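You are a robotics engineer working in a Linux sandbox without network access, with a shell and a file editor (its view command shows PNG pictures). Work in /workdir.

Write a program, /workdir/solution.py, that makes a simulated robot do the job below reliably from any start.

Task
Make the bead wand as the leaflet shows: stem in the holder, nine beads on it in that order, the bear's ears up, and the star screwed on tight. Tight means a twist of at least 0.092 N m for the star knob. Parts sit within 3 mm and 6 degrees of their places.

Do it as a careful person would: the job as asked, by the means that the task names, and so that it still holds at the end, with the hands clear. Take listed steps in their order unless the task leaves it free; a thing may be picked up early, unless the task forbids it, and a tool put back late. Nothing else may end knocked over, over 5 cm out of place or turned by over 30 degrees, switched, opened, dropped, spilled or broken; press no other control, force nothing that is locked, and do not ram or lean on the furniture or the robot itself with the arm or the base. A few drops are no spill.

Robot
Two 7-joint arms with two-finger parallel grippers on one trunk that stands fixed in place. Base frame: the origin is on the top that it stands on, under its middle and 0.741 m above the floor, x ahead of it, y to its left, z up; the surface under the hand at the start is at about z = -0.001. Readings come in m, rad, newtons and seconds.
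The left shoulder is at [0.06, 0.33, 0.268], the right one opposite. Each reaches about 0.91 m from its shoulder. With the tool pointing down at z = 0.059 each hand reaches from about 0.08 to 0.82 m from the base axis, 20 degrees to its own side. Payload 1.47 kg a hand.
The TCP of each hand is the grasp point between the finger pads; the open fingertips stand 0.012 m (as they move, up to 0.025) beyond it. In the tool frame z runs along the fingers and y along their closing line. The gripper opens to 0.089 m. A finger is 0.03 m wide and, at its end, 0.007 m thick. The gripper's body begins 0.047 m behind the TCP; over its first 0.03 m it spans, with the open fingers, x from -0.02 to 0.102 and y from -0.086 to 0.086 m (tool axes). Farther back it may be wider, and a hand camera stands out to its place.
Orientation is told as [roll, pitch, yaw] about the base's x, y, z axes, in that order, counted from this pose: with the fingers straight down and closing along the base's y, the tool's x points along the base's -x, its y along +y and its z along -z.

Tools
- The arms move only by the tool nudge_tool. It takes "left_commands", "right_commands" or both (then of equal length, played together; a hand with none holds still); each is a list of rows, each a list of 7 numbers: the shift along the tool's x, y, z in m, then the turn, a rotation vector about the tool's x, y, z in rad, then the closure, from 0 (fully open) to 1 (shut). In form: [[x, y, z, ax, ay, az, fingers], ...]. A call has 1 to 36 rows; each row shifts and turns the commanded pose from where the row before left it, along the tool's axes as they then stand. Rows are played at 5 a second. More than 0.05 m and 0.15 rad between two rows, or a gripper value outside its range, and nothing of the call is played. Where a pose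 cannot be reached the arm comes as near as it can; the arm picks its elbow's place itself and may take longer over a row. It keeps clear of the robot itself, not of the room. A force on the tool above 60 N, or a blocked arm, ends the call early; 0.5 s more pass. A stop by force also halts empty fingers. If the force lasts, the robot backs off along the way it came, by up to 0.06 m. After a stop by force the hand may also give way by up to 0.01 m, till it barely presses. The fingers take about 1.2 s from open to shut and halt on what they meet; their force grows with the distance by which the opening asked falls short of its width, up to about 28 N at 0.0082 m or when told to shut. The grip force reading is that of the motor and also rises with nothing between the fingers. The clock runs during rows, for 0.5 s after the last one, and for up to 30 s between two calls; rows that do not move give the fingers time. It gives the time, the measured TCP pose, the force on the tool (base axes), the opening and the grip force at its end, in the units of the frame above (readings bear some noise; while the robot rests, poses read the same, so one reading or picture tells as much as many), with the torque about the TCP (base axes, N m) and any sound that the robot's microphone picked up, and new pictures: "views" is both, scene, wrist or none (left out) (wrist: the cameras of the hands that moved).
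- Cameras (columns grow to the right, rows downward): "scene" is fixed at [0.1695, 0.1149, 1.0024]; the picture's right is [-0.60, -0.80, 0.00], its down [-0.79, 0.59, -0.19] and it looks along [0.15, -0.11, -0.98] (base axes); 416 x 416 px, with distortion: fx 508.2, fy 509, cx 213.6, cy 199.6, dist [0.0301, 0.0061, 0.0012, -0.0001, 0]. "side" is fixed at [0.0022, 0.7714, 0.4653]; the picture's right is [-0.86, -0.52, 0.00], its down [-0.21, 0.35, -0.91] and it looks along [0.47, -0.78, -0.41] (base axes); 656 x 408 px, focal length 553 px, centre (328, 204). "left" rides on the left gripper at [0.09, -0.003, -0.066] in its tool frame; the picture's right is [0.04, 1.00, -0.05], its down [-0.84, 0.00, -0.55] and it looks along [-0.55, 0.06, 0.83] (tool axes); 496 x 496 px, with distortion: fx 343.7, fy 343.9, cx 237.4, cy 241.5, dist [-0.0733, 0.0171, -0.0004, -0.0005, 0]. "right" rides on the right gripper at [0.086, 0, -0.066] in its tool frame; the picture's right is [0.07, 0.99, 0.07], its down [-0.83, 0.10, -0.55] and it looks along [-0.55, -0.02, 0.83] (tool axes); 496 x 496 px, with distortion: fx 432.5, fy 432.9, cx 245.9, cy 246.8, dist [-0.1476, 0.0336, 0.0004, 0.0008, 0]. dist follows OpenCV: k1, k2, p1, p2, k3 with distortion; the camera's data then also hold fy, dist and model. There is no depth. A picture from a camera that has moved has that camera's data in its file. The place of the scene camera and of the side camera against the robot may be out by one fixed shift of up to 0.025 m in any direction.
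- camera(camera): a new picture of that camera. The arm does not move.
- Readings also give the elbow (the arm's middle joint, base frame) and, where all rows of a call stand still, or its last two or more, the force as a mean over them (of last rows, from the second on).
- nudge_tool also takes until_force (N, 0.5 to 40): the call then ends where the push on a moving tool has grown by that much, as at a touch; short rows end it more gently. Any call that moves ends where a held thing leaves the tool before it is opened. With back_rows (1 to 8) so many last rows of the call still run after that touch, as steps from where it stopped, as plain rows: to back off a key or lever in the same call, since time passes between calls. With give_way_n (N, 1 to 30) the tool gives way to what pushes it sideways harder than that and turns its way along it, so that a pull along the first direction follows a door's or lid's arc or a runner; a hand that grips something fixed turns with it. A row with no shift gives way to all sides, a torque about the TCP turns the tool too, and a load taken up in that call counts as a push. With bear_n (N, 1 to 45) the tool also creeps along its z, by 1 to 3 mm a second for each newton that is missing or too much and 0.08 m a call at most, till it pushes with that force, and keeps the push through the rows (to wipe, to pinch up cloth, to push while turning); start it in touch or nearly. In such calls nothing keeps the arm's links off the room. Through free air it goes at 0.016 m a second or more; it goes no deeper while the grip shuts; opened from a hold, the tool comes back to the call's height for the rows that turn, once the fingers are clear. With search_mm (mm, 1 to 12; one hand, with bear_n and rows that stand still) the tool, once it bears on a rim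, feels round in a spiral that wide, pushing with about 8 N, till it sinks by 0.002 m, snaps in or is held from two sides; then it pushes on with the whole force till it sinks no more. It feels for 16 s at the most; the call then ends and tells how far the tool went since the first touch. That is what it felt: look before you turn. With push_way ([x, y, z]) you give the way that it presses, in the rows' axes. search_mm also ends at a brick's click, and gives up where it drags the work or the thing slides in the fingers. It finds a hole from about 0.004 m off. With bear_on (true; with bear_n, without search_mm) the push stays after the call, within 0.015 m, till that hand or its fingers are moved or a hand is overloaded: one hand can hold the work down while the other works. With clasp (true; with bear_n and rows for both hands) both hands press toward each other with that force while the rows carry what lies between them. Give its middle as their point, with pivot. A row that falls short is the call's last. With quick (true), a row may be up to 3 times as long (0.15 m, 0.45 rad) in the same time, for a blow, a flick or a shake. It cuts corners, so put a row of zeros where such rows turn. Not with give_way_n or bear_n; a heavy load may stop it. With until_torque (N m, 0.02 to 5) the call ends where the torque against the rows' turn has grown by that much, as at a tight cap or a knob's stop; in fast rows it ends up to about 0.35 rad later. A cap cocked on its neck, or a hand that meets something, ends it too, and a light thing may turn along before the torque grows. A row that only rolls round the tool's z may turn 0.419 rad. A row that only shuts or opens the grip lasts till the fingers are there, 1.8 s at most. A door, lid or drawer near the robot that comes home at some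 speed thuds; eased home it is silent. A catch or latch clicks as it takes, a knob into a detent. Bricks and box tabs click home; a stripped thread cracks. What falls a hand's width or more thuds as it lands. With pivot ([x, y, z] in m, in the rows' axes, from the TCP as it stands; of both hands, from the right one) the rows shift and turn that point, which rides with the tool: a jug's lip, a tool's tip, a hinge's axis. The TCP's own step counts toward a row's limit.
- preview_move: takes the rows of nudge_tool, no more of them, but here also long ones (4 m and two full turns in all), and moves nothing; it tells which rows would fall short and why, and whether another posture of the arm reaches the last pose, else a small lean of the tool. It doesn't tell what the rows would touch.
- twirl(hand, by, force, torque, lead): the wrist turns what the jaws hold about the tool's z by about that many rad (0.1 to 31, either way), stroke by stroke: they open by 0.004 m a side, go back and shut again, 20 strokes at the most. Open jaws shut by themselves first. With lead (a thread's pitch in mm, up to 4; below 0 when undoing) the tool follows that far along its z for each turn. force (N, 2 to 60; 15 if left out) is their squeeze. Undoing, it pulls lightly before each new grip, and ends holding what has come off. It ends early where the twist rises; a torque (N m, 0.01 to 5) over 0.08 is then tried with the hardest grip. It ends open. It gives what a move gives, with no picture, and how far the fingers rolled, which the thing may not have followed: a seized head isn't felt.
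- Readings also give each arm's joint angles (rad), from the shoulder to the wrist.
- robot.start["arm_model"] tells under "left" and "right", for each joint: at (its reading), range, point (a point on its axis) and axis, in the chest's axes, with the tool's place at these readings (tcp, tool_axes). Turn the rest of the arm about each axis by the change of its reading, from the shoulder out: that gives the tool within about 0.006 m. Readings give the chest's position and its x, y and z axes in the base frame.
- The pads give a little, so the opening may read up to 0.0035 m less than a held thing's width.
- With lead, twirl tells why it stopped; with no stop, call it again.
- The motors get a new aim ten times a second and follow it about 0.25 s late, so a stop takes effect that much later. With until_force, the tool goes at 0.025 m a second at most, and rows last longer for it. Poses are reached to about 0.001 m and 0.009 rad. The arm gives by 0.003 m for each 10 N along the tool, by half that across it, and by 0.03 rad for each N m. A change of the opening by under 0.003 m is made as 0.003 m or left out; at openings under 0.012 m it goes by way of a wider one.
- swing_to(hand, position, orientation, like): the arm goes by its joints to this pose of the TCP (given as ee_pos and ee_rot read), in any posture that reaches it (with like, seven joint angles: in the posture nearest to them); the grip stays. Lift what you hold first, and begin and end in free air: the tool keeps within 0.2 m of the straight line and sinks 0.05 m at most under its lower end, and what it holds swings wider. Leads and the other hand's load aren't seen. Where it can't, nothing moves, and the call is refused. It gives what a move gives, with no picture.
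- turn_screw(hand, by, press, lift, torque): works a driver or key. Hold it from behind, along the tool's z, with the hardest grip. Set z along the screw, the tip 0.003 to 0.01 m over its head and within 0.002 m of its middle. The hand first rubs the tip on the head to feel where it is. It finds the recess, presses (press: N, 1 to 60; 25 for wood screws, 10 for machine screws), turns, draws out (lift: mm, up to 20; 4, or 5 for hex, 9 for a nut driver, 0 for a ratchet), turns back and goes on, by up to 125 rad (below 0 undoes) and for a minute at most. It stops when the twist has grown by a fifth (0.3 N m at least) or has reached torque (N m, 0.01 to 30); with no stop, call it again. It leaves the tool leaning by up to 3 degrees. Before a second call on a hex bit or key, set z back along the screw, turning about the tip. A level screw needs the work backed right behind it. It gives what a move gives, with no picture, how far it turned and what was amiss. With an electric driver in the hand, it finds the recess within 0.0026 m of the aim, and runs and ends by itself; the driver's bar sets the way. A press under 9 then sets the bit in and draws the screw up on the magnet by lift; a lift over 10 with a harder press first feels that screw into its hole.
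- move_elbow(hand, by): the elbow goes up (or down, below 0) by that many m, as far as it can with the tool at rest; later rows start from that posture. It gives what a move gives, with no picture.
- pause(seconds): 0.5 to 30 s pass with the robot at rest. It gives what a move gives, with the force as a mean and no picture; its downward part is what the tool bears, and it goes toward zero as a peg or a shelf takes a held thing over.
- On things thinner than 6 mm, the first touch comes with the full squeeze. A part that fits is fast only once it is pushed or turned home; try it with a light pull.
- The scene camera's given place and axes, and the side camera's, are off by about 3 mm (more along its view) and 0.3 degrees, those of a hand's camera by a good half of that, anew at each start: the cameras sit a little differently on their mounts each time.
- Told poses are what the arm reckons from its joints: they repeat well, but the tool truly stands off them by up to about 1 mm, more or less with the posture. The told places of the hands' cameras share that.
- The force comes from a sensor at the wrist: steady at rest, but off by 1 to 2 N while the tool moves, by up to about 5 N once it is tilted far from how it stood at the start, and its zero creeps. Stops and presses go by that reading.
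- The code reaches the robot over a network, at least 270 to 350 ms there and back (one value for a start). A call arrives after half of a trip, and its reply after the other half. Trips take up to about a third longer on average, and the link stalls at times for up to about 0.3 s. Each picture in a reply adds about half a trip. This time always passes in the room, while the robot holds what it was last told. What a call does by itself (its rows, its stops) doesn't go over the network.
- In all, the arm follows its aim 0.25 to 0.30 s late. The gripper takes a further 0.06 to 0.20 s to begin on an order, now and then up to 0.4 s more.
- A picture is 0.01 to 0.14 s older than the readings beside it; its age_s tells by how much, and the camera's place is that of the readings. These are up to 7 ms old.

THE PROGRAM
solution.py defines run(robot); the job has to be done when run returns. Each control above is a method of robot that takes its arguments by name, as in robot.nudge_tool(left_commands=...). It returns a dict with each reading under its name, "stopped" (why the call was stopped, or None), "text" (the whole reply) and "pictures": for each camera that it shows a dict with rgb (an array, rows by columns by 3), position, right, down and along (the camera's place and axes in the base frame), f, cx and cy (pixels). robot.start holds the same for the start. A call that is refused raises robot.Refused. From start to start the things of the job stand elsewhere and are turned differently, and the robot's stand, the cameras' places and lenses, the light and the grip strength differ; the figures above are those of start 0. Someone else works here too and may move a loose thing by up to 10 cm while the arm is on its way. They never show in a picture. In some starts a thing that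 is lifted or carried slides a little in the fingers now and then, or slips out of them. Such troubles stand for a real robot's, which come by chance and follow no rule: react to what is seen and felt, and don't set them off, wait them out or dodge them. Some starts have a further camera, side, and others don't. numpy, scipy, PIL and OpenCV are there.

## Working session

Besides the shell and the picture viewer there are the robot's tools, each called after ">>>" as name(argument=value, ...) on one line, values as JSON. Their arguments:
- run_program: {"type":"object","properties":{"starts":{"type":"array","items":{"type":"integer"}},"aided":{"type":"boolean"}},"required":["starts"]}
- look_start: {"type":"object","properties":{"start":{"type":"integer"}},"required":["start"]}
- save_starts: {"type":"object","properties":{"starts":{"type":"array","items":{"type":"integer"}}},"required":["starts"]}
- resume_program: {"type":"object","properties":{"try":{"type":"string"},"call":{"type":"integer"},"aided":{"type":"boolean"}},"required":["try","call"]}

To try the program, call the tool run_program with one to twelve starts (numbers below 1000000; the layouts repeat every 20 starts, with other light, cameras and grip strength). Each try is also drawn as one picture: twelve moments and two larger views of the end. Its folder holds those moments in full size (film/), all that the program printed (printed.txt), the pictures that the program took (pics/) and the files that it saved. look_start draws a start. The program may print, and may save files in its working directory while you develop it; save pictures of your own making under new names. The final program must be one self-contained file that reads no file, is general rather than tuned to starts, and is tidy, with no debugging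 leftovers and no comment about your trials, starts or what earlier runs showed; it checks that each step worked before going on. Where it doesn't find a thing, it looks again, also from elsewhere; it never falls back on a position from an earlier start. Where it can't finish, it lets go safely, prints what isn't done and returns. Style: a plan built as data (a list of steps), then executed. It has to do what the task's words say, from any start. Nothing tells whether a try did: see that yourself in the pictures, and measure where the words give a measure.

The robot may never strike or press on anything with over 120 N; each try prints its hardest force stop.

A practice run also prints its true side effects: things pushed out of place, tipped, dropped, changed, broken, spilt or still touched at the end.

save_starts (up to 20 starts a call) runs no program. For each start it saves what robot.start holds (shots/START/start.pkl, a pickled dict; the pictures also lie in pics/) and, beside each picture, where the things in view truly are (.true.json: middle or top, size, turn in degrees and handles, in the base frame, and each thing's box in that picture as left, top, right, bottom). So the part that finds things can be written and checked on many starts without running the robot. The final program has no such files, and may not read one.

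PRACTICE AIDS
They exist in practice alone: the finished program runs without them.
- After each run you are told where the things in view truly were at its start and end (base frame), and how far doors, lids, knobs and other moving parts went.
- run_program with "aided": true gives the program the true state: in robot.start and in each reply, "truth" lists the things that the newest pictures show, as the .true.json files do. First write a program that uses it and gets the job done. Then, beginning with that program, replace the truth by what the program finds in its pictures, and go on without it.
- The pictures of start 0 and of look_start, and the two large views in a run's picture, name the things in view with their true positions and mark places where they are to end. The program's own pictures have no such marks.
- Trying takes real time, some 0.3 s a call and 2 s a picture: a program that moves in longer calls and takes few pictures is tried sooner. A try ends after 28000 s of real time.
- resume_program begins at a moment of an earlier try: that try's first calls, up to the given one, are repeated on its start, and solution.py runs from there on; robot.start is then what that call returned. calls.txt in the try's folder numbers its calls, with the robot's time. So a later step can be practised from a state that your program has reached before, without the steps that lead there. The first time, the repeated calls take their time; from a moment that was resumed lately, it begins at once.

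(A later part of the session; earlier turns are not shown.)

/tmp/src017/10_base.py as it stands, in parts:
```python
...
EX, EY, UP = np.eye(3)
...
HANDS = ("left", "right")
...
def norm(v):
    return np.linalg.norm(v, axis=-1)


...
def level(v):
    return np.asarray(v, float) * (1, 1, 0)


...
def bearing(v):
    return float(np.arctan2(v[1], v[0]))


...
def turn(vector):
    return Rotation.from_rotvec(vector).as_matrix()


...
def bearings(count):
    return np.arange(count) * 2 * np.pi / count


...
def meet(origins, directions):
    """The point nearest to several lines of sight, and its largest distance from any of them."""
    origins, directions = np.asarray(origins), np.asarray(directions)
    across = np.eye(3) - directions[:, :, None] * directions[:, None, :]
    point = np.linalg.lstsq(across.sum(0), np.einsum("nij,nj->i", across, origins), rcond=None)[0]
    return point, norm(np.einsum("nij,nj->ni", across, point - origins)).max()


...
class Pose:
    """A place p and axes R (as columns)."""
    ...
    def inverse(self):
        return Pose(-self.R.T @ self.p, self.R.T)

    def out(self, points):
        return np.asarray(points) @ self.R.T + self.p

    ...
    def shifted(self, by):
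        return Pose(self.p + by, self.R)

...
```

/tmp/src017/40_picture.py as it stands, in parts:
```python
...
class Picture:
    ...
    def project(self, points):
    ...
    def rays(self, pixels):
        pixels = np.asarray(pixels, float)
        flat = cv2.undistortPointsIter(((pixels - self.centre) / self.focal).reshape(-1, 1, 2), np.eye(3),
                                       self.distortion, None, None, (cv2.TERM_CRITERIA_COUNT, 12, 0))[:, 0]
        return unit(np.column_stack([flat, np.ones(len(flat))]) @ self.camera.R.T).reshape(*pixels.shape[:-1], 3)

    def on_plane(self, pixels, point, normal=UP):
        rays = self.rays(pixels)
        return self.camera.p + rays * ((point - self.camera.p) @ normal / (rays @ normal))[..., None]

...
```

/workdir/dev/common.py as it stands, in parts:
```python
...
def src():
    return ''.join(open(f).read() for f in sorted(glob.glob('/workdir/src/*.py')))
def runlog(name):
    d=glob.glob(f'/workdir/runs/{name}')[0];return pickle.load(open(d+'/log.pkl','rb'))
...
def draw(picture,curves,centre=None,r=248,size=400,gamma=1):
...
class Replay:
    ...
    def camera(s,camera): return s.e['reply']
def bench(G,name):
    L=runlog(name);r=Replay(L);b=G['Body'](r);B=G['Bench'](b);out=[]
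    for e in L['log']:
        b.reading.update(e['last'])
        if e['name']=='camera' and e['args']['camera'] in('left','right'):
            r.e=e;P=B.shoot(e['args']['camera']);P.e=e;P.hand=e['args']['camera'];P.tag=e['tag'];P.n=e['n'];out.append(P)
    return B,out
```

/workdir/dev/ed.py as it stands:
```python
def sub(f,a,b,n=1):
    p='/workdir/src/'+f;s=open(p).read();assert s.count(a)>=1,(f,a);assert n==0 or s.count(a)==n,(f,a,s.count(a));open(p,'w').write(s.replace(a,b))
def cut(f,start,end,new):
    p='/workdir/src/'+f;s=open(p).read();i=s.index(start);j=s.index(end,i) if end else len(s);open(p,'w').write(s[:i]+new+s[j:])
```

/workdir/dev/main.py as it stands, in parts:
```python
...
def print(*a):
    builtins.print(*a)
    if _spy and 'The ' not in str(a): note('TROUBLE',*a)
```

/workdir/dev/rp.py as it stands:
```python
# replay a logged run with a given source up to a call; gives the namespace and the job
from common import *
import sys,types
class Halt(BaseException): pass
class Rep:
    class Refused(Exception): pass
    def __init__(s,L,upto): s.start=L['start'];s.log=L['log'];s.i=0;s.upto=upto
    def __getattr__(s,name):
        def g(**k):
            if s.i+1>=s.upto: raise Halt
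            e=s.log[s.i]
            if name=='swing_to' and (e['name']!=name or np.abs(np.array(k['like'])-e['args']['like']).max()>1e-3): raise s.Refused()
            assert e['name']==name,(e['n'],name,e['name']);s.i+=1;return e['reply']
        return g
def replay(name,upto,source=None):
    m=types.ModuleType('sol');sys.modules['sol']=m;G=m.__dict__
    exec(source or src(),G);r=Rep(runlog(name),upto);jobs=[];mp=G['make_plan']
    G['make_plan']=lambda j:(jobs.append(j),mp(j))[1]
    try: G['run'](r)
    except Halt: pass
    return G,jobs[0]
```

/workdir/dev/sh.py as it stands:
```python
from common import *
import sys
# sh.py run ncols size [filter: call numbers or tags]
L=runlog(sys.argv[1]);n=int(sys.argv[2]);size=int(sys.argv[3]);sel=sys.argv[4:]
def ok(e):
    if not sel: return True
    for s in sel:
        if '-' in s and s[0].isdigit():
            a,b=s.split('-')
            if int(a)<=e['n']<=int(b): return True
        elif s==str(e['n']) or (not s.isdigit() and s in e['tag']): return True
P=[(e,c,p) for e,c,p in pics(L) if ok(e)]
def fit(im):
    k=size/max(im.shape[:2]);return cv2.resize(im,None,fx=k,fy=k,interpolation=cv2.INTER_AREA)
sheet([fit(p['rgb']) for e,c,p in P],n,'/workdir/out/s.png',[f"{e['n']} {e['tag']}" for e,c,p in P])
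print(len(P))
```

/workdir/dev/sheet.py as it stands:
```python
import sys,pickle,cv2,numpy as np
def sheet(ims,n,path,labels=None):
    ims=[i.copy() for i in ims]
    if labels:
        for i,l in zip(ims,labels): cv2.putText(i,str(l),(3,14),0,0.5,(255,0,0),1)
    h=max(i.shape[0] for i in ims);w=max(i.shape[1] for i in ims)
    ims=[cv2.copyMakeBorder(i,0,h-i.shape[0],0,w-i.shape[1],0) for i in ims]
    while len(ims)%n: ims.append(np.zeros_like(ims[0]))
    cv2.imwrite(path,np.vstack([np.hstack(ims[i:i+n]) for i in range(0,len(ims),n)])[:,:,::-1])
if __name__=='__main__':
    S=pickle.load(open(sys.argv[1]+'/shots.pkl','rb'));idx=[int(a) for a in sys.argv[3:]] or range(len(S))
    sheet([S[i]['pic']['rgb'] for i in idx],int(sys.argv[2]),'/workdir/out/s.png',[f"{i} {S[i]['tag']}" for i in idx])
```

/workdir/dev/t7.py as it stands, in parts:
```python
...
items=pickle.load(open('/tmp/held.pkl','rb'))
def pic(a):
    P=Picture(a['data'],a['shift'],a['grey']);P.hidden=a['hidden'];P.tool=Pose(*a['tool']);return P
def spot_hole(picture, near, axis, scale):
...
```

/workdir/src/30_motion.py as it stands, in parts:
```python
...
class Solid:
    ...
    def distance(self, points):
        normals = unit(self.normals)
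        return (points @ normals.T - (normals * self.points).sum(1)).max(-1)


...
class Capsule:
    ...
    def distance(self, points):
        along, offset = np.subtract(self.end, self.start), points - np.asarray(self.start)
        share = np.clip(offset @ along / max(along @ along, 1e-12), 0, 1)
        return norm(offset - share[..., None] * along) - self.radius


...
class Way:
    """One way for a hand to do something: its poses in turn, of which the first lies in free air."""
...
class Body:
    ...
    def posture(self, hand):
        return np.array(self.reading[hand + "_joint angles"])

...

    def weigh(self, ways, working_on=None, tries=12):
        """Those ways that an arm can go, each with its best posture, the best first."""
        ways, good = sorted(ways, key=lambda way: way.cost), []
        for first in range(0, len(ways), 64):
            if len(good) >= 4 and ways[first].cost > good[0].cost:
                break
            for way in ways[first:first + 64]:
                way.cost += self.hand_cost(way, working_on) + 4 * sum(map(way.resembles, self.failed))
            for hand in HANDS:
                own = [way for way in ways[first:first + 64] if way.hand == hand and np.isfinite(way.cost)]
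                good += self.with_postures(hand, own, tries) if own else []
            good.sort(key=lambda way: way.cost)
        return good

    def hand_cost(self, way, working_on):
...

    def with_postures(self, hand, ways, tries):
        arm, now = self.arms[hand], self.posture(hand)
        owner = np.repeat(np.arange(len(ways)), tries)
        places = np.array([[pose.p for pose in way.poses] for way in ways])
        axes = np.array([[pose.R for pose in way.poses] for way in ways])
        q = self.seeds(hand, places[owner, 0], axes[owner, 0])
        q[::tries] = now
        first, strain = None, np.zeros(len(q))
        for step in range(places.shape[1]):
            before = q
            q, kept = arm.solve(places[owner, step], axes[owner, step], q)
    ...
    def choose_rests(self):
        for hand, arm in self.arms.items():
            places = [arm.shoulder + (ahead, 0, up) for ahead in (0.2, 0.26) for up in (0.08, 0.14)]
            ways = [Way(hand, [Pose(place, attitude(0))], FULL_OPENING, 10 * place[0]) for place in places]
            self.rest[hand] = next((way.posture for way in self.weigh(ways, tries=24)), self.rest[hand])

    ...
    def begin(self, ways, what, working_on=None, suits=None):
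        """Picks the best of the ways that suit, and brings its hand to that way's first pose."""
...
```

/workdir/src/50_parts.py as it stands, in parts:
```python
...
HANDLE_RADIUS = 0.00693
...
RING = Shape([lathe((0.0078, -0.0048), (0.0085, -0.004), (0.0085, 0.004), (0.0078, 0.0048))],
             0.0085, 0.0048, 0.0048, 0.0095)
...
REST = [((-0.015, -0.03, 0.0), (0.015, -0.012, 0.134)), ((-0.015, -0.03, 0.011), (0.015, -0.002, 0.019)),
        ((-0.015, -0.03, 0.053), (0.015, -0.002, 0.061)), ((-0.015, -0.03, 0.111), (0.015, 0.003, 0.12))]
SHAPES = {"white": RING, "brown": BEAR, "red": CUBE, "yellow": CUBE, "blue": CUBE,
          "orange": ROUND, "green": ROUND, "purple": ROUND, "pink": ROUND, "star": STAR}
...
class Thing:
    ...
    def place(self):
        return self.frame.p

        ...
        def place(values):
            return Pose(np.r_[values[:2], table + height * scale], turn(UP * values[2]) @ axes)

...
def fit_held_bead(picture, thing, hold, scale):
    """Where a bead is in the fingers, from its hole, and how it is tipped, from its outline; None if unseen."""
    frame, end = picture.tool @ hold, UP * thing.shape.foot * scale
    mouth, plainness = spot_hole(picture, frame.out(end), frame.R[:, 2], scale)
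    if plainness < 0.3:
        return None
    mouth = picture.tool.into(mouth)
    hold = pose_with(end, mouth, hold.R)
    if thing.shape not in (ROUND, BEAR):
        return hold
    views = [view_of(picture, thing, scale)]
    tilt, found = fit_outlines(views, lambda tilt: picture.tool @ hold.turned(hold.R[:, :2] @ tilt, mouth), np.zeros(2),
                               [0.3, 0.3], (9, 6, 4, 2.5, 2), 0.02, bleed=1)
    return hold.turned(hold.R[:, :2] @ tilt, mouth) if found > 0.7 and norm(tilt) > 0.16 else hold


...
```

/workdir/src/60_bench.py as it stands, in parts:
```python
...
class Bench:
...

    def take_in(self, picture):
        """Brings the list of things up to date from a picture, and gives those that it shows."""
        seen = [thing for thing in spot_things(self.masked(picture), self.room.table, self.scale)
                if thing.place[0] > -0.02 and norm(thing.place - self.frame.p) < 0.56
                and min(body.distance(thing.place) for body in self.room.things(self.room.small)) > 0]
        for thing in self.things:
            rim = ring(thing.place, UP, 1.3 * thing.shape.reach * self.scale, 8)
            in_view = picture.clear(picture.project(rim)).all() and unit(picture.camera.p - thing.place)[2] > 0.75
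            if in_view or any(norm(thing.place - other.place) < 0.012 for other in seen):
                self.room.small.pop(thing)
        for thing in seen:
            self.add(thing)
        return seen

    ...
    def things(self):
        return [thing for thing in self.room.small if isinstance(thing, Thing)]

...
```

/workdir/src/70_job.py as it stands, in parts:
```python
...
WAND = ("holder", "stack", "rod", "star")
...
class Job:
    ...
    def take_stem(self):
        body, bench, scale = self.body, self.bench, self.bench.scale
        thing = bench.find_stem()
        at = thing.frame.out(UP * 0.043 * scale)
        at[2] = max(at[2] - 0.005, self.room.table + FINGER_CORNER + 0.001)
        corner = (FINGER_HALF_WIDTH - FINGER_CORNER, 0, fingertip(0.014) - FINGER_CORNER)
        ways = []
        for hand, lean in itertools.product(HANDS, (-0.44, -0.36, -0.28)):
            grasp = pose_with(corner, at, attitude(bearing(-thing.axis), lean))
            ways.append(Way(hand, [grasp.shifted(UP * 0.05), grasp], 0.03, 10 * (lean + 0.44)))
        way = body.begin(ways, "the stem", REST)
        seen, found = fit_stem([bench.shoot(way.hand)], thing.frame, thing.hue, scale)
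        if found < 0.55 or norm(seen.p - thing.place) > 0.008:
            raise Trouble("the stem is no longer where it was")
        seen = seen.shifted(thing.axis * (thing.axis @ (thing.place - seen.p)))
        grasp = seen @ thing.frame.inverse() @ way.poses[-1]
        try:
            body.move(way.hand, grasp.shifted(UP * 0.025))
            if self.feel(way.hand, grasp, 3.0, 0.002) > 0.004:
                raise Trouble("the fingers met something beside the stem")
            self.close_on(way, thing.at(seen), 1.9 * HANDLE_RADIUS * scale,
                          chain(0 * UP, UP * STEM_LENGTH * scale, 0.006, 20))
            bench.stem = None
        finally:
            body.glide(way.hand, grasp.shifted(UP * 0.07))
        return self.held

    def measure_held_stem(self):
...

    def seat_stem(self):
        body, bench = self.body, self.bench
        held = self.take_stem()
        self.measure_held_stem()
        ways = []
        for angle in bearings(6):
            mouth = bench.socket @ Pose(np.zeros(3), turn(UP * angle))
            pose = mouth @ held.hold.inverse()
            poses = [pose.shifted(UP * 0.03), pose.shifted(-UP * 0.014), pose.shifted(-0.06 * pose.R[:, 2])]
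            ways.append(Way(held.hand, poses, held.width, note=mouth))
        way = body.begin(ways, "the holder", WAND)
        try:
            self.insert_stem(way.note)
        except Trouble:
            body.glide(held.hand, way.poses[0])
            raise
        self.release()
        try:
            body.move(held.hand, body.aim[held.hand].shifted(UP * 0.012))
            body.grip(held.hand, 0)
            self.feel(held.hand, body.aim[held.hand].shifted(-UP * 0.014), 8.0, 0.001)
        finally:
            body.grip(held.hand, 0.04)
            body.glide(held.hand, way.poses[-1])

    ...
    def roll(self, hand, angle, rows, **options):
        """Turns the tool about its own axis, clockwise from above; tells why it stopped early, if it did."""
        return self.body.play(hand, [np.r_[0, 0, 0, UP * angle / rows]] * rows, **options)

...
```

```bash
cd /workdir/dev; python hb.py '021*' '020*' | cut -c1-120; cat t7.py; grep -E "^\[(3[5-9][0-9])\]" ../runs/021_start48/notes.txt | cut -c1-190
```

```text
281
020_start18 143 yellow [-0.7147  0.593  -0.1132] 1 0
020_start18 171 pink [-0.3362 -0.2594 -0.1385] 1 0
020_start18 235 green [-0.3039  0.1361 -0.7005] 1 0
020_start38 144 yellow [-0.0722 -1.1238 -0.4554] 1 0
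021_start42 240 blue [-0.6648 -0.239  -0.1444] 0 1
021_start43 209 green [-0.4665  1.5538  0.2347] 0 0
021_start43 235 blue [1.0297 1.1566 0.3062] 1 0
021_start45 152 pink [-0.4906 -0.0585 -1.9245] 0 1
021_start46 210 green [-1.0262  0.0246 -0.4996] 0 1
021_start48 163 yellow [-0.6118  0.0897 -0.9247] 0 2
021_start49 360 star [ 1.6085 -0.1448 -0.6204] 0 0
021_start50 156 pink [ 0.667   0.1528 -0.5289] 1 0
021_start50 331 star [-1.3726  0.6636 -0.7331] 0 0
first 020_start18 84 white [ 1.4298 -0.0886 -2.0933] 0
first 020_start18 138 yellow [ 1.0036 -0.4381 -1.4611] 1
first 020_start18 166 pink [ 1.078   0.0895 -1.6293] 1
first 020_start18 203 brown [ 1.0274  0.3634 -2.1406] 0
first 020_start18 230 green [ 1.1599 -0.6552 -1.0167] 1
first 020_start38 85 white [ 0.5381 -0.5069 -2.2655] 0
first 020_start38 139 yellow [ 0.3608  0.8311 -1.5284] 1
first 020_start38 168 pink [ 0.0497  0.9744 -2.6311] 0
first 020_start38 202 brown [ 0.007  -0.2442 -2.5264] 0
first 020_start38 256 blue [-0.1864  0.5748 -2.1232] 0
first 020_start38 286 pink [ 0.6608  0.3788 -2.6445] 0
first 021_start43 230 blue [-0.9856 -0.8776 -0.4298] 1
first 021_start44 218 green [-0.7738 -0.4733 -0.0471] 1
first 021_start48 107 white [-0.3597  0.1886 -2.212 ] 0
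first 021_start48 273 blue [-0.3715 -0.2012 -1.8368] 1
first 021_start49 355 star [-1.5493 -0.4233  1.8307] 0
first 021_start50 151 pink [-0.072  -0.59   -0.1045] 1
from common import *
exec(src())
items=pickle.load(open('/tmp/held.pkl','rb'))
def pic(a):
    P=Picture(a['data'],a['shift'],a['grey']);P.hidden=a['hidden'];P.tool=Pose(*a['tool']);return P
def spot_hole(picture, near, axis, scale):
    rings = np.array([ring(0, axis, radius * scale, 20) for radius in np.arange(0.0021, 0.0062, 0.0004)])
    image = np.log(cv2.GaussianBlur(picture.light, (0, 0), 0.7) + 0.05)
    for span, count in ((0.004, 25), (0.0003, 7)):
        offsets = list(itertools.product(np.linspace(-span, span, count), repeat=2))
        places = near + offsets @ ring(0, axis, 1, 4)[:2]
        steps = np.diff(sample(image, picture.project(places[:, None, None] + rings)), axis=1)
        score = (np.tanh(steps / 0.06).mean(2) ** 4).sum(1)
        near = places[score.argmax()]
    return near, score.max()
if __name__=='__main__':
  res={};ims=[];lab=[]
  for a in items:
    if a['kind']=='star': continue
    P=pic(a);s=a['scale'];sh=SHAPES[a['kind']];l=a['lean'];ax=np.array([np.sin(l),0,-np.cos(l)]);hold=Pose(a['h0'],np.column_stack([np.cross(EY,ax),EY,ax]));F=P.tool@hold
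    top,sc=spot_hole(P,F.out(UP*sh.foot*s),F.R[:,2],s);top=P.tool.into(top);h1=Pose(top-ax*sh.foot*s,hold.R)
    image=np.log(P.colour+.3) if a['kind']=='white' else P.tint(HUES[a['kind']])
    v,f=fit_outlines([(P,image,[sh.parts[0]*s])],lambda v:P.tool@h1.shifted(hold.R[:,:2]@v),np.zeros(2),[.002,.001],(6,4,2.5,2),.02,bleed=1)
    e=(h1.p-a['true'])@hold.R*1e3
    res.setdefault(a['kind'],[]).append((sc,f,*v*1e3,*e[:2]))
    if norm(v)>.0005 or a['tilt'] or norm(e[:2])>1.7:
        ims.append(draw(P,[P.project(P.tool.out(ring(top,ax,.0031*s))),P.project((P.tool@h1.shifted(hold.R[:,:2]@v)).out(ring(0,UP,sh.half_width*s)))],P.project(F.p),55,165,.7));lab.append(f"{a['tilt']} {v[0]*1e3:.1f},{v[1]*1e3:.1f} e{e[0]:.1f},{e[1]:.1f}")
  for k,r in res.items(): r=np.array(r);print(k,len(r),'min',r[:,:2].min(0).round(2),'mean',r.mean(0).round(2),'sd',r[:,2:].std(0).round(2))
  sheet(ims[:40],8,'/workdir/out/s.png',lab[:40]);print(len(ims))
[351]    (turn_over) nudge_tool stopped in row 24 (right hand): the force on the tool changed by as much as was asked
[357] examine ('star', ([235.8, -120.5, 22.9], [0.0, 0.0, 1.0]))
[366] take star left cost 1.3 at [235.4, -121.2, 22.9] axis [0. 0. 1.] hold [-0.4, -0.0, 14.9] w 0.0116 table -0.0046
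[367] measure_held star hold [-0.7, 0.1, 15.2] lean 0.0 found 1.00 open 0.0116 err [1.0, 0.5, -3.6] tilt 0 true 0
[372] TROUBLE start the star on its thread: the star part has shifted in the fingers
[378]    (let_go) nudge_tool stopped in row 20 (left hand): the force on the tool changed by as much as was asked
[384] star_on_rod None
[386] examine ('star', ([236.7, -120.2, 22.9], [0.0, 0.0, 1.0]))
[394] take star left cost 1.1 at [236.2, -120.7, 22.9] axis [0. 0. 1.] hold [-0.3, -0.0, 14.8] w 0.0112 table -0.0046
[395] measure_held star hold [-1.0, 0.0, 15.3] lean -0.1 found 1.00 open 0.0112 err [0.4, 0.9, -4.4] tilt 0 true 0
```

```bash
cd /workdir/dev; cat > t11.py <<'EOF'
from t7 import *
exec(src())
res={};neg=[]
def F_of(P,h0,l): 
    ax=np.array([np.sin(l),0,-np.cos(l)]);return P.tool@Pose(np.array(h0),np.column_stack([np.cross(EY,ax),EY,ax]))
for a in items:
    if a['kind']=='star': continue
    P=pic(a);s=a['scale'];F=F_of(P,a['h0'],a['lean']);near=F.out(UP*SHAPES[a['kind']].foot*s)
    m,sc=spot_hole(P,near,F.R[:,2],s);res.setdefault(a['kind'],[]).append((sc,norm(m-near)*1e3))
    if a['n']%3==0:
        for d in (-.0075,.0075):
            nn=near+F.R[:,0]*d;m,sc=spot_hole(P,nn,F.R[:,2],s);neg.append((sc,norm(m-nn)*1e3))
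for k,r in res.items(): r=np.array(r);print(k,np.sort(r[:,0])[:6].round(2),r[:,1].max().round(1))
neg=np.array(neg);print('neg',neg[np.argsort(-neg[:,0])[:8]].round(2).tolist(), 'near', np.sort(neg[neg[:,1]<1.5,0])[-5:])
B,Ps=bench(globals(),'021_start42');Ps={P.n:P for P in Ps}
for n,h0,l in ((291,[-12.1,0,22.1],.8),(335,[-12.3,0,22.1],.8),(362,[-12.4,0,22],.8),(389,[-12.5,0,21.5],.7)):
    P=Ps[n];F=F_of(P,np.array(h0)/1e3,l);near=F.out(UP*RING.foot*1.03);m,sc=spot_hole(P,near,F.R[:,2],1.03);print(n,sc,(m-near)*1e3)
L=runlog('021_start48');print([( (f['values']*1e3).round(1).tolist(),round(f['found'],2)) for f in L['fits'] if f['by']=='fit_held_star'])
for r in range(40,52): print(r,[( (f['values']*1e3).round(1).tolist(),round(float(f['found']),2)) for f in runlog(f'021_start{r}')['fits'] if f['by']=='fit_held_star'])
EOF
python t11.py; python sh.py 021_start48 4 400 367-372 395-402
```

```text
white [0.48 0.79 0.8  0.82 1.06 1.12] 1.1
purple [2.2  4.54 5.15 5.18 5.23 5.29] 0.7
yellow [0.43 0.84 1.27 1.88 2.08 2.15] 1.7
pink [1.71 2.85 3.49 3.58 3.65 3.75] 2.1
brown [1.42 2.52 2.63 2.68 2.72 2.74] 0.5
green [4.63 4.7  4.97 5.   5.06 5.16] 0.8
blue [1.24 1.35 3.04 3.23 3.36 3.65] 1.9
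neg [[2.62, 6.08], [2.15, 5.14], [2.08, 6.08], [1.18, 4.37], [0.94, 6.08], [0.9, 4.42], [0.85, 6.01], [0.84, 4.49]] near [0.2821 0.3985 0.4152 0.4489 0.6847]
291 0.275761573498307 [ 0.2333 -0.3333 -0.0007]
335 0.11898661659314448 [-0.4333 -0.     -0.    ]
362 0.09242342233682978 [-0.4314 -0.0991  0.0434]
389 0.48060849466445493 [0. 0. 0.]
[([-0.3, 0.1, 0.4], np.float64(1.0)), ([0.5, -0.1, 3.3], np.float64(1.0)), ([-0.7, 0.0, 0.5], np.float64(1.0)), ([-0.5, -0.1, 0.7], np.float64(1.0))]
40 [([0.1, -0.1, 0.3], 1.0), ([-0.2, -0.0, 0.2], 1.0)]
41 [([-0.2, -0.1, 0.4], 1.0), ([-0.1, -0.1, 0.3], 1.0)]
42 [([0.6, 0.0, 0.7], 1.0), ([-0.3, -0.0, 0.4], 1.0)]
43 [([-0.0, -0.1, 0.3], 1.0), ([-0.0, -0.0, -0.1], 1.0)]
44 [([0.6, 0.0, 0.6], 1.0), ([-0.1, 0.0, 0.1], 1.0)]
45 [([-0.0, -0.1, -0.2], 1.0), ([0.1, -0.0, 0.0], 1.0)]
46 [([0.6, -0.1, 0.1], 1.0), ([0.0, 0.0, 0.0], 1.0)]
47 [([-0.4, -0.1, 0.4], 1.0), ([-0.2, -0.1, 0.3], 1.0)]
48 [([-0.3, 0.1, 0.4], 1.0), ([0.5, -0.1, 3.3], 1.0), ([-0.7, 0.0, 0.5], 1.0), ([-0.5, -0.1, 0.7], 1.0)]
49 [([0.4, -0.1, 0.2], 1.0), ([-0.0, -0.0, 0.0], 1.0)]
50 [([0.9, -0.1, 0.1], 1.0), ([-0.4, 0.0, 0.8], 1.0)]
51 [([0.3, -0.0, 0.0], 1.0), ([-0.0, -0.0, -0.0], 1.0)]
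6
```

View /workdir/out/s.png

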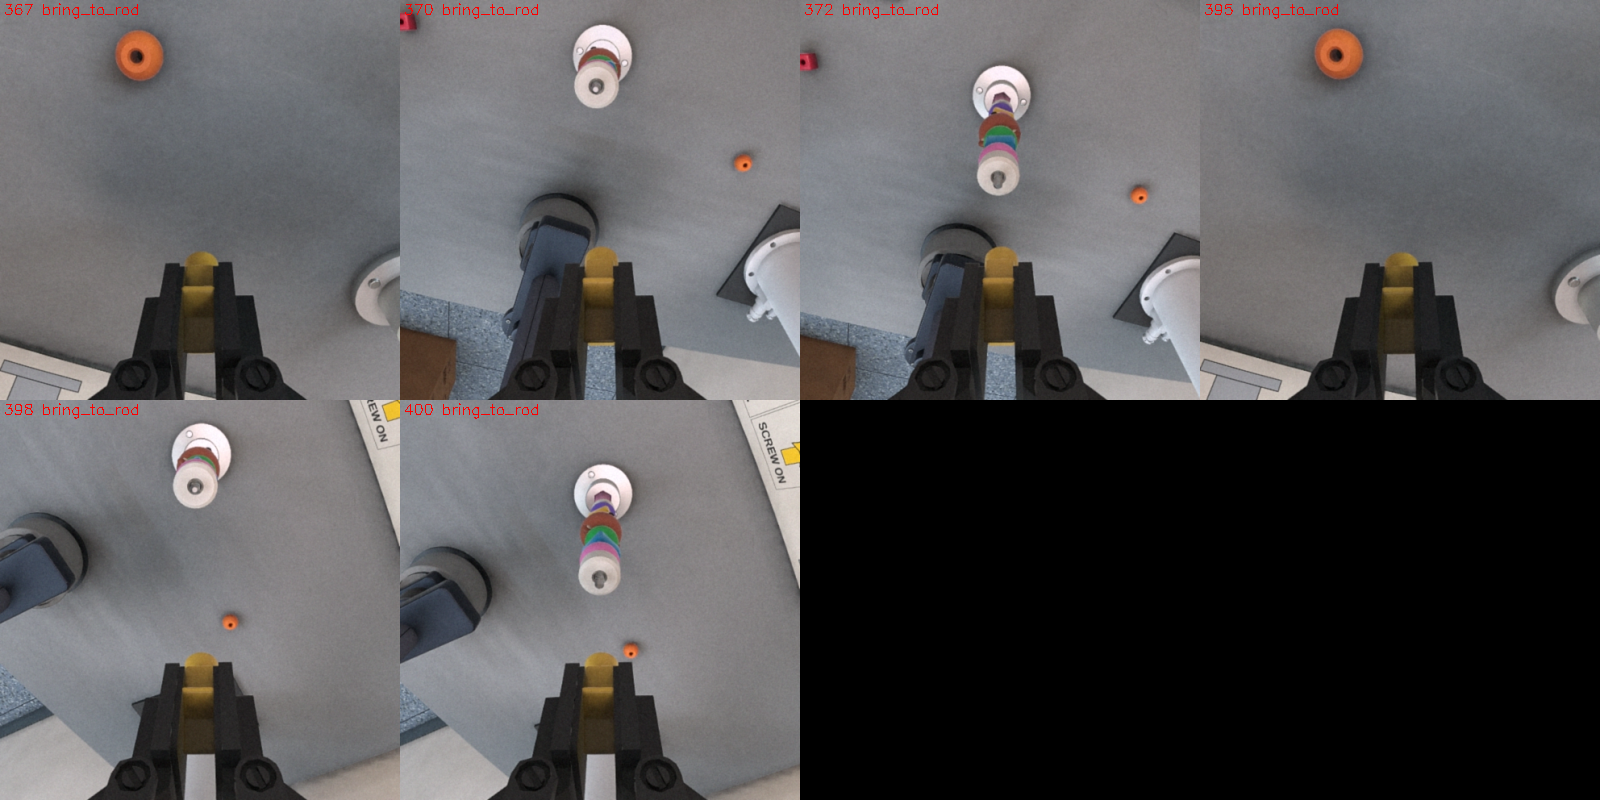

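```bash
cd /workdir/dev; cat > /tmp/r1.py <<'EOF'
from rp import *
G,J=replay('021_start48',52);globals().update({k:v for k,v in G.items() if not k.startswith('__')})
body,bench,held=J.body,J.bench,J.held
print(held.hand,held.hold.p,held.width,bench.socket.p)
for hand in HANDS:
  for extra in (0,np.pi/6):
    out=[]
    for angle in bearings(6):
        mouth = bench.socket @ Pose(np.zeros(3), turn(UP * (angle+extra)))
        pose = mouth @ held.hold.inverse()
        poses = [pose.shifted(UP * 0.03), pose.shifted(-UP * 0.014), pose.shifted(-0.06 * pose.R[:, 2])]
        w=Way(hand, poses, held.width, note=mouth);hc=body.hand_cost(w,WAND)
        r=[len(body.weigh([Way(hand, poses, held.width)],WAND,t)) for t in (12,12,12,100)]
        out.append((round(np.degrees(bearing(pose.R[:,2]))),round(float(hc),1),r))
    print(hand,out)
B,Ps=__import__('common').bench(G,'021_start42');Ps={P.n:P for P in Ps};k=496/400
P=Ps[383]
print('edge',P.on_plane(np.array([(0,100),(105,0)])*k,UP*-.006))
print('plate',P.on_plane(np.array([(233,113),(362,5),(345,275)])*k,UP*0.0))
print('plugs',P.on_plane(np.array([(311,35),(346,28),(343,85)])*k,UP*0.035))
EOF
PYTHONPATH=. python /tmp/r1.py
```

```text
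Traceback (most recent call last):
  File "/tmp/r1.py", line 1, in <module>
    from rp import *
  File "/workdir/dev/rp.py", line 2, in <module>
    from common import *
  File "/workdir/dev/common.py", line 1, in <module>
    import pickle, numpy as np, cv2, json, glob
ModuleNotFoundError: No module named 'cv2'
```

```bash
cd /workdir/dev; cp /tmp/r1.py r1.py; python r1.py
```

```text
put the stem in the holder: no free way to the holder
left [-0.0342 -0.0001  0.0387] 0.0156 [0.2259 0.0193 0.0313]
left [(95, 0.0, [0, 0, 0, 0]), (155, 1.2, [0, 0, 0, 0]), (-145, 2.4, [0, 0, 0, 0]), (-85, 0.0, [0, 0, 1, 1]), (-25, inf, [0, 0, 0, 0]), (35, inf, [0, 0, 0, 0])]
left [(125, 0.0, [1, 1, 1, 1]), (-175, inf, [0, 0, 0, 0]), (-115, 0.0, [1, 1, 1, 1]), (-55, 0.0, [0, 0, 0, 0]), (5, inf, [0, 0, 0, 0]), (65, 0.0, [0, 0, 0, 0])]
right [(95, 0.0, [1, 1, 1, 1]), (155, 1.2, [0, 0, 0, 0]), (-145, 2.4, [0, 0, 0, 0]), (-85, 0.0, [0, 0, 0, 0]), (-25, inf, [0, 0, 0, 0]), (35, inf, [0, 0, 0, 0])]
right [(125, 0.0, [1, 1, 1, 1]), (-175, inf, [0, 0, 0, 0]), (-115, 0.0, [0, 0, 0, 0]), (-55, 0.0, [0, 0, 0, 0]), (5, inf, [0, 0, 0, 0]), (65, 0.0, [0, 0, 0, 0])]
edge [[-0.1464  0.1481 -0.006 ]
 [-0.1568  0.2528 -0.006 ]]
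plate [[-0.0284  0.2625  0.    ]
 [-0.0304  0.3928 -0.    ]
 [ 0.0979  0.2483  0.    ]]
plugs [[-0.0275  0.3153  0.035 ]
 [-0.018   0.3354  0.035 ]
 [ 0.0055  0.3083  0.035 ]]
```

```bash
cd /workdir/dev; cat > r1.py <<'EOF'
from common import *
exec(src())
B,Ps=bench(globals(),'021_start42');Ps={P.n:P for P in Ps};k=496/400
S=[(285,(231,158)),(329,(282,149)),(383,(233,113))]
print(meet([Ps[n].camera.p for n,_ in S],[Ps[n].rays(np.array(p)*k) for n,p in S]))
for z in (0,.006,.012): print(Ps[356].on_plane(np.array([(93,253),(172,15),(0,247)])*k,UP*z).round(3).tolist(),Ps[383].on_plane(np.array([(233,113),(362,5),(400,325)])*k,UP*z).round(3).tolist())
EOF
python r1.py
```

```text
(array([-0.0252,  0.2582,  0.0145]), np.float64(0.0008655618329249304))
[[-0.03, 0.264, 0.0], [0.139, 0.261, 0.0], [-0.045, 0.326, 0.0]] [[-0.028, 0.262, 0.0], [-0.03, 0.393, -0.0], [0.15, 0.255, 0.0]]
[[-0.029, 0.262, 0.006], [0.135, 0.259, 0.006], [-0.043, 0.322, 0.006]] [[-0.027, 0.26, 0.006], [-0.029, 0.386, 0.006], [0.145, 0.254, 0.006]]
[[-0.028, 0.26, 0.012], [0.13, 0.258, 0.012], [-0.041, 0.318, 0.012]] [[-0.026, 0.258, 0.012], [-0.028, 0.38, 0.012], [0.14, 0.252, 0.012]]
```

```bash
cd /workdir/dev; cat > r1.py <<'EOF'
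from common import *
exec(src())
ims=[]
for run in ('020_start18','020_start38'):
  B,Ps=bench(globals(),run);sh=B.body.arms['right'].shoulder;print(sh)
  for P in Ps:
    if 124<=P.n<=140 and P.tag in('examine','take'):
        c=level(sh)+[(-.085,-.072,.014),(.085,-.072,.014),(.085,.072,.014),(-.085,.072,.014)]
        ims.append(draw(P,[P.project(np.linspace(a,b,40)) for a,b in zip(c,np.roll(c,1,0))],size=400,gamma=.7))
sheet(ims[:4],4,'/workdir/out/s.png',['']*4)
EOF
python r1.py
```

```text
[ 0.0599 -0.33    0.2678]
[ 0.0599 -0.3301  0.2679]
```

View /workdir/out/s.png

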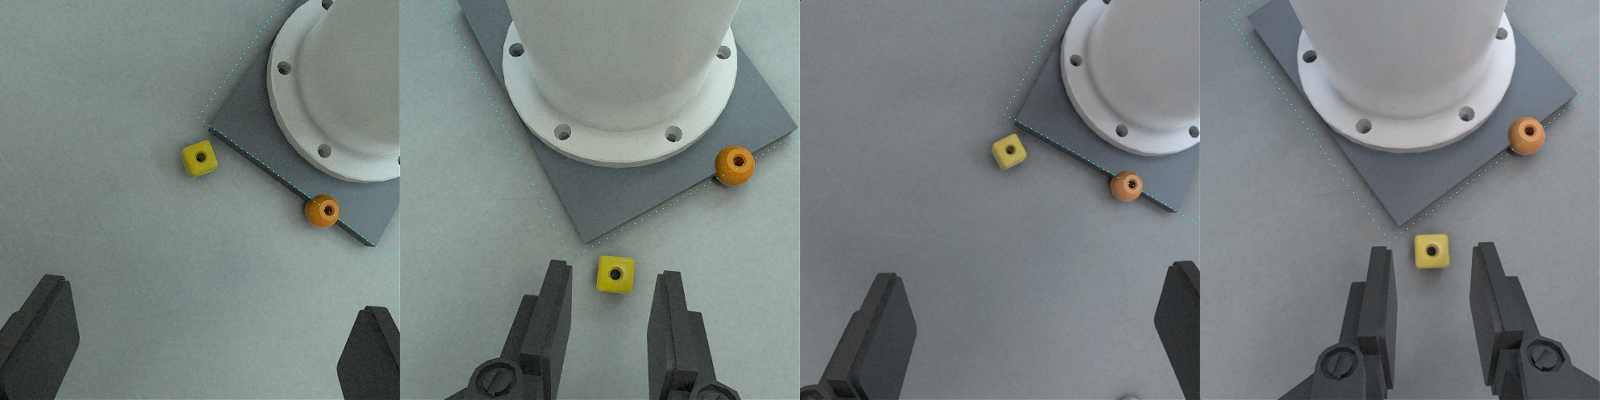

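```bash
cd /workdir/dev; cat > e3.py <<'EOF'
from ed import *
sub('50_parts.py','''    if plainness < 0.3:
        return None''','''    if plainness < 0.3 and norm(mouth - frame.out(end)) > 0.0013:
        return None''')
sub('60_bench.py','''                if thing.place[0] > -0.02 and norm(thing.place - self.frame.p) < 0.56
                and min(body.distance(thing.place) for body in self.room.things(self.room.small)) > 0]
''','''                if self.on_table(thing.place)]
''')
sub('60_bench.py','''    def take_in(self, picture):''','''    def on_table(self, place):
        """Whether a part can lie at this place: not far off, not behind the arms, and not inside anything large."""
        return (place[0] > min(-0.02, 0.25 * abs(place[1]) - 0.09) and norm(place - self.frame.p) < 0.56
                and min(body.distance(place) for body in self.room.things(self.room.small)) > 0)

    def take_in(self, picture):''')
sub('30_motion.py','def weigh(self, ways, working_on=None, tries=12):','def weigh(self, ways, working_on=None):')
sub('30_motion.py','self.with_postures(hand, own, tries) if own','self.with_postures(hand, own) if own')
sub('30_motion.py','''    def with_postures(self, hand, ways, tries):
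        arm, now = self.arms[hand], self.posture(hand)
''','''    def with_postures(self, hand, ways):
        arm, now, tries = self.arms[hand], self.posture(hand), max(12, 240 // len(ways))
''')
sub('30_motion.py','self.weigh(ways, tries=24)','self.weigh(ways)')
sub('70_job.py','''        way = body.begin(ways, "the stem", REST)
''','''        way = body.begin(ways, "the stem", REST, lambda way: body.weigh(self.ways_to_holder(way.hand, way.note), WAND))
''')
sub('70_job.py','''            ways.append(Way(hand, [grasp.shifted(UP * 0.05), grasp], 0.03, 10 * (lean + 0.44)))
''','''            ways.append(Way(hand, [grasp.shifted(UP * 0.05), grasp], 0.03, 10 * (lean + 0.44),
                            grasp.inverse() @ thing.frame))
''')
cut('70_job.py','    def seat_stem(self):','        try:\n            self.insert_stem','''    def ways_to_holder(self, hand, hold):
        """One way for each of the six turns in which the stem fits the socket."""
        ways = []
        for angle in bearings(6):
            mouth = self.bench.socket @ Pose(np.zeros(3), turn(UP * angle))
            pose = mouth @ hold.inverse()
            poses = [pose.shifted(UP * 0.03), pose.shifted(-UP * 0.014), pose.shifted(-0.06 * pose.R[:, 2])]
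            ways.append(Way(hand, poses, 2 * HANDLE_RADIUS * self.bench.scale, note=mouth))
        return ways

    def seat_stem(self):
        body, held = self.body, self.take_stem()
        self.measure_held_stem()
        way = body.begin(self.ways_to_holder(held.hand, held.hold), "the holder", WAND)
''')
EOF
python e3.py; cd ..; cat src/*.py dev/hooks.py dev/main.py > solution.py; cd dev; python lg.py 021_start40 150-157 | cut -c1-150;  python lg.py 021_start51 53-66 | cut -c1-190; python sh.py 021_start40 4 300 146-166
```

```text
150 l camera  -> [356.2, 251.8, 73.3] [0.0, 0.799, 1.36] o 0.0307 F [-0.4, 0.0, 0.5] T [0.04, -0.05, 0.03] 
151 l nudge_ 2r [0.6, 0.8, 29.3]  c0.66  -> [350.3, 230.6, 52.9] [0.002, 0.801, 1.356] o 0.0307 F [-0.1, 0.2, 0.3] T [0.01, 0.0, 0.02] 
152 l nudge_ 13r [-17.9, -0.0, 17.4]  c0.66 until_force=3.0 -> [350.4, 231.1, 28.4] [0.0, 0.799, 1.356] o 0.0307 F [-0.2, 0.3, 0.5] T [0.02, -0.03, 0.
153 l nudge_ 1r [0.0, 0.0, 0.0]  c1.00  -> [350.4, 231.2, 28.4] [0.0, 0.799, 1.356] o 0.0 F [-0.3, 0.3, 0.5] T [0.02, -0.04, 0.05] 
154 l nudge_ 1r [0.0, 0.0, 0.0]  c0.66  -> [350.4, 231.2, 28.4] [0.0, 0.799, 1.356] o 0.0307 F [-0.2, 0.2, 0.6] T [0.03, -0.03, 0.03] 
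155 l nudge_ 2r [17.9, -0.0, -17.4]  c0.66  -> [350.4, 231.4, 53.3] [0.0, 0.798, 1.356] o 0.0307 F [0.1, 0.3, 0.3] T [-0.01, 0.0, 0.01] 
156 l nudge_ 2r [-0.6, -0.8, -29.3]  c0.66  -> [356.0, 252.5, 73.8] [-0.002, 0.799, 1.356] o 0.0307 F [-0.2, 0.1, 0.4] T [0.02, -0.02, 0.03] 
157 l swing_  -> [259.6, 330.0, 408.5] [-0.004, -0.002, -0.004] o 0.0307 F [-0.1, 0.3, 0.2] T [-0.04, -0.03, -0.01] 
53 l camera  -> [331.6, 71.4, 106.2] [-0.005, 1.136, -1.545] o 0.0145 F [-0.5, 0.0, -1.0] T [0.07, -0.05, -0.08] 
54 l nudge_ 1r [-18.0, -0.0, 8.0]  c1.00  -> [332.1, 71.2, 86.2] [-0.005, 1.126, -1.544] o 0.0145 F [-0.4, 0.1, -0.9] T [0.05, -0.04, -0.06] 
55 l nudge_ 16r [-21.7, 0.0, 10.3]  c1.00 until_force=4.0 -> [332.2, 71.4, 75.8] [-0.003, 1.126, -1.543] o 0.0145 F [-0.1, 0.5, -0.7] T [0.12, -0.05, -0.04] STOP
56 l nudge_ 9r [-12.2, -0.2, 5.2]  c1.00 until_force=7.0 -> [332.4, 71.3, 75.6] [-0.002, 1.133, -1.539] o 0.0145 F [-0.6, 0.3, -0.2] T [0.06, -0.06, -0.09] STOP
57 l nudge_ 2r [0.0, 0.0, 0.0]  c1.00 bear_n=6 search_mm=4 -> [332.5, 71.5, 57.8] [-0.007, 1.134, -1.529] o 0.0145 F [1.4, -2.5, 4.0] T [0.13, -0.14, -0.1] 
58 l nudge_ 1r [0.0, 0.0, 0.0]  c0.66  -> [332.5, 71.6, 57.7] [-0.005, 1.135, -1.527] o 0.03 F [-0.6, -0.4, -0.9] T [0.12, -0.05, -0.09] 
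59 l nudge_ 1r [10.9, -0.0, -5.1]  c0.66  -> [331.4, 73.2, 67.8] [-0.005, 1.135, -1.529] o 0.03 F [-0.4, 0.1, -0.6] T [0.07, -0.03, -0.05] 
60 l nudge_ 1r [0.0, 0.0, 0.0]  c1.00  -> [332.2, 73.1, 68.2] [-0.005, 1.133, -1.527] o 0.0145 F [-0.3, 0.1, -0.6] T [0.08, -0.05, -0.07] 
61 l nudge_ 14r [-12.7, 0.0, 5.9]  c1.00 until_force=8.0 -> [332.2, 72.9, 68.1] [-0.005, 1.135, -1.529] o 0.0145 F [-0.1, 0.2, -0.2] T [0.09, -0.03, -0.04] STOP
62 l nudge_ 1r [0.0, 0.0, 0.0]  c0.55  -> [332.2, 72.9, 68.1] [-0.005, 1.135, -1.529] o 0.0399 F [-0.5, -0.1, -0.6] T [0.06, -0.05, -0.07] 
63 l nudge_ 4r [6.6, -0.9, -65.0] [-0.02, 0.0, 0.0] c0.55  -> [333.1, 17.5, 101.4] [-0.005, 1.136, -1.545] o 0.0399 F [-0.3, -0.4, -0.4] T [0.06, -0.03, -0.05] 
64 l nudge_ 1r [0.0, 0.0, 0.0]  c0.00  -> [333.1, 17.3, 101.8] [-0.003, 1.135, -1.543] o 0.0888 F [-0.2, -0.2, -0.5] T [0.06, -0.03, -0.03] 
65 l swing_  -> [508.4, 175.1, 201.2] [0.138, 0.075, 2.801] o 0.0888 F [-0.4, -0.1, 0.4] T [0.02, -0.04, 0.02] 
66 l swing_  -> [346.5, 181.3, 126.0] [0.712, 0.398, 2.581] o 0.0888 F [-0.7, 0.5, 1.1] T [0.06, -0.08, 0.1] 
5
```

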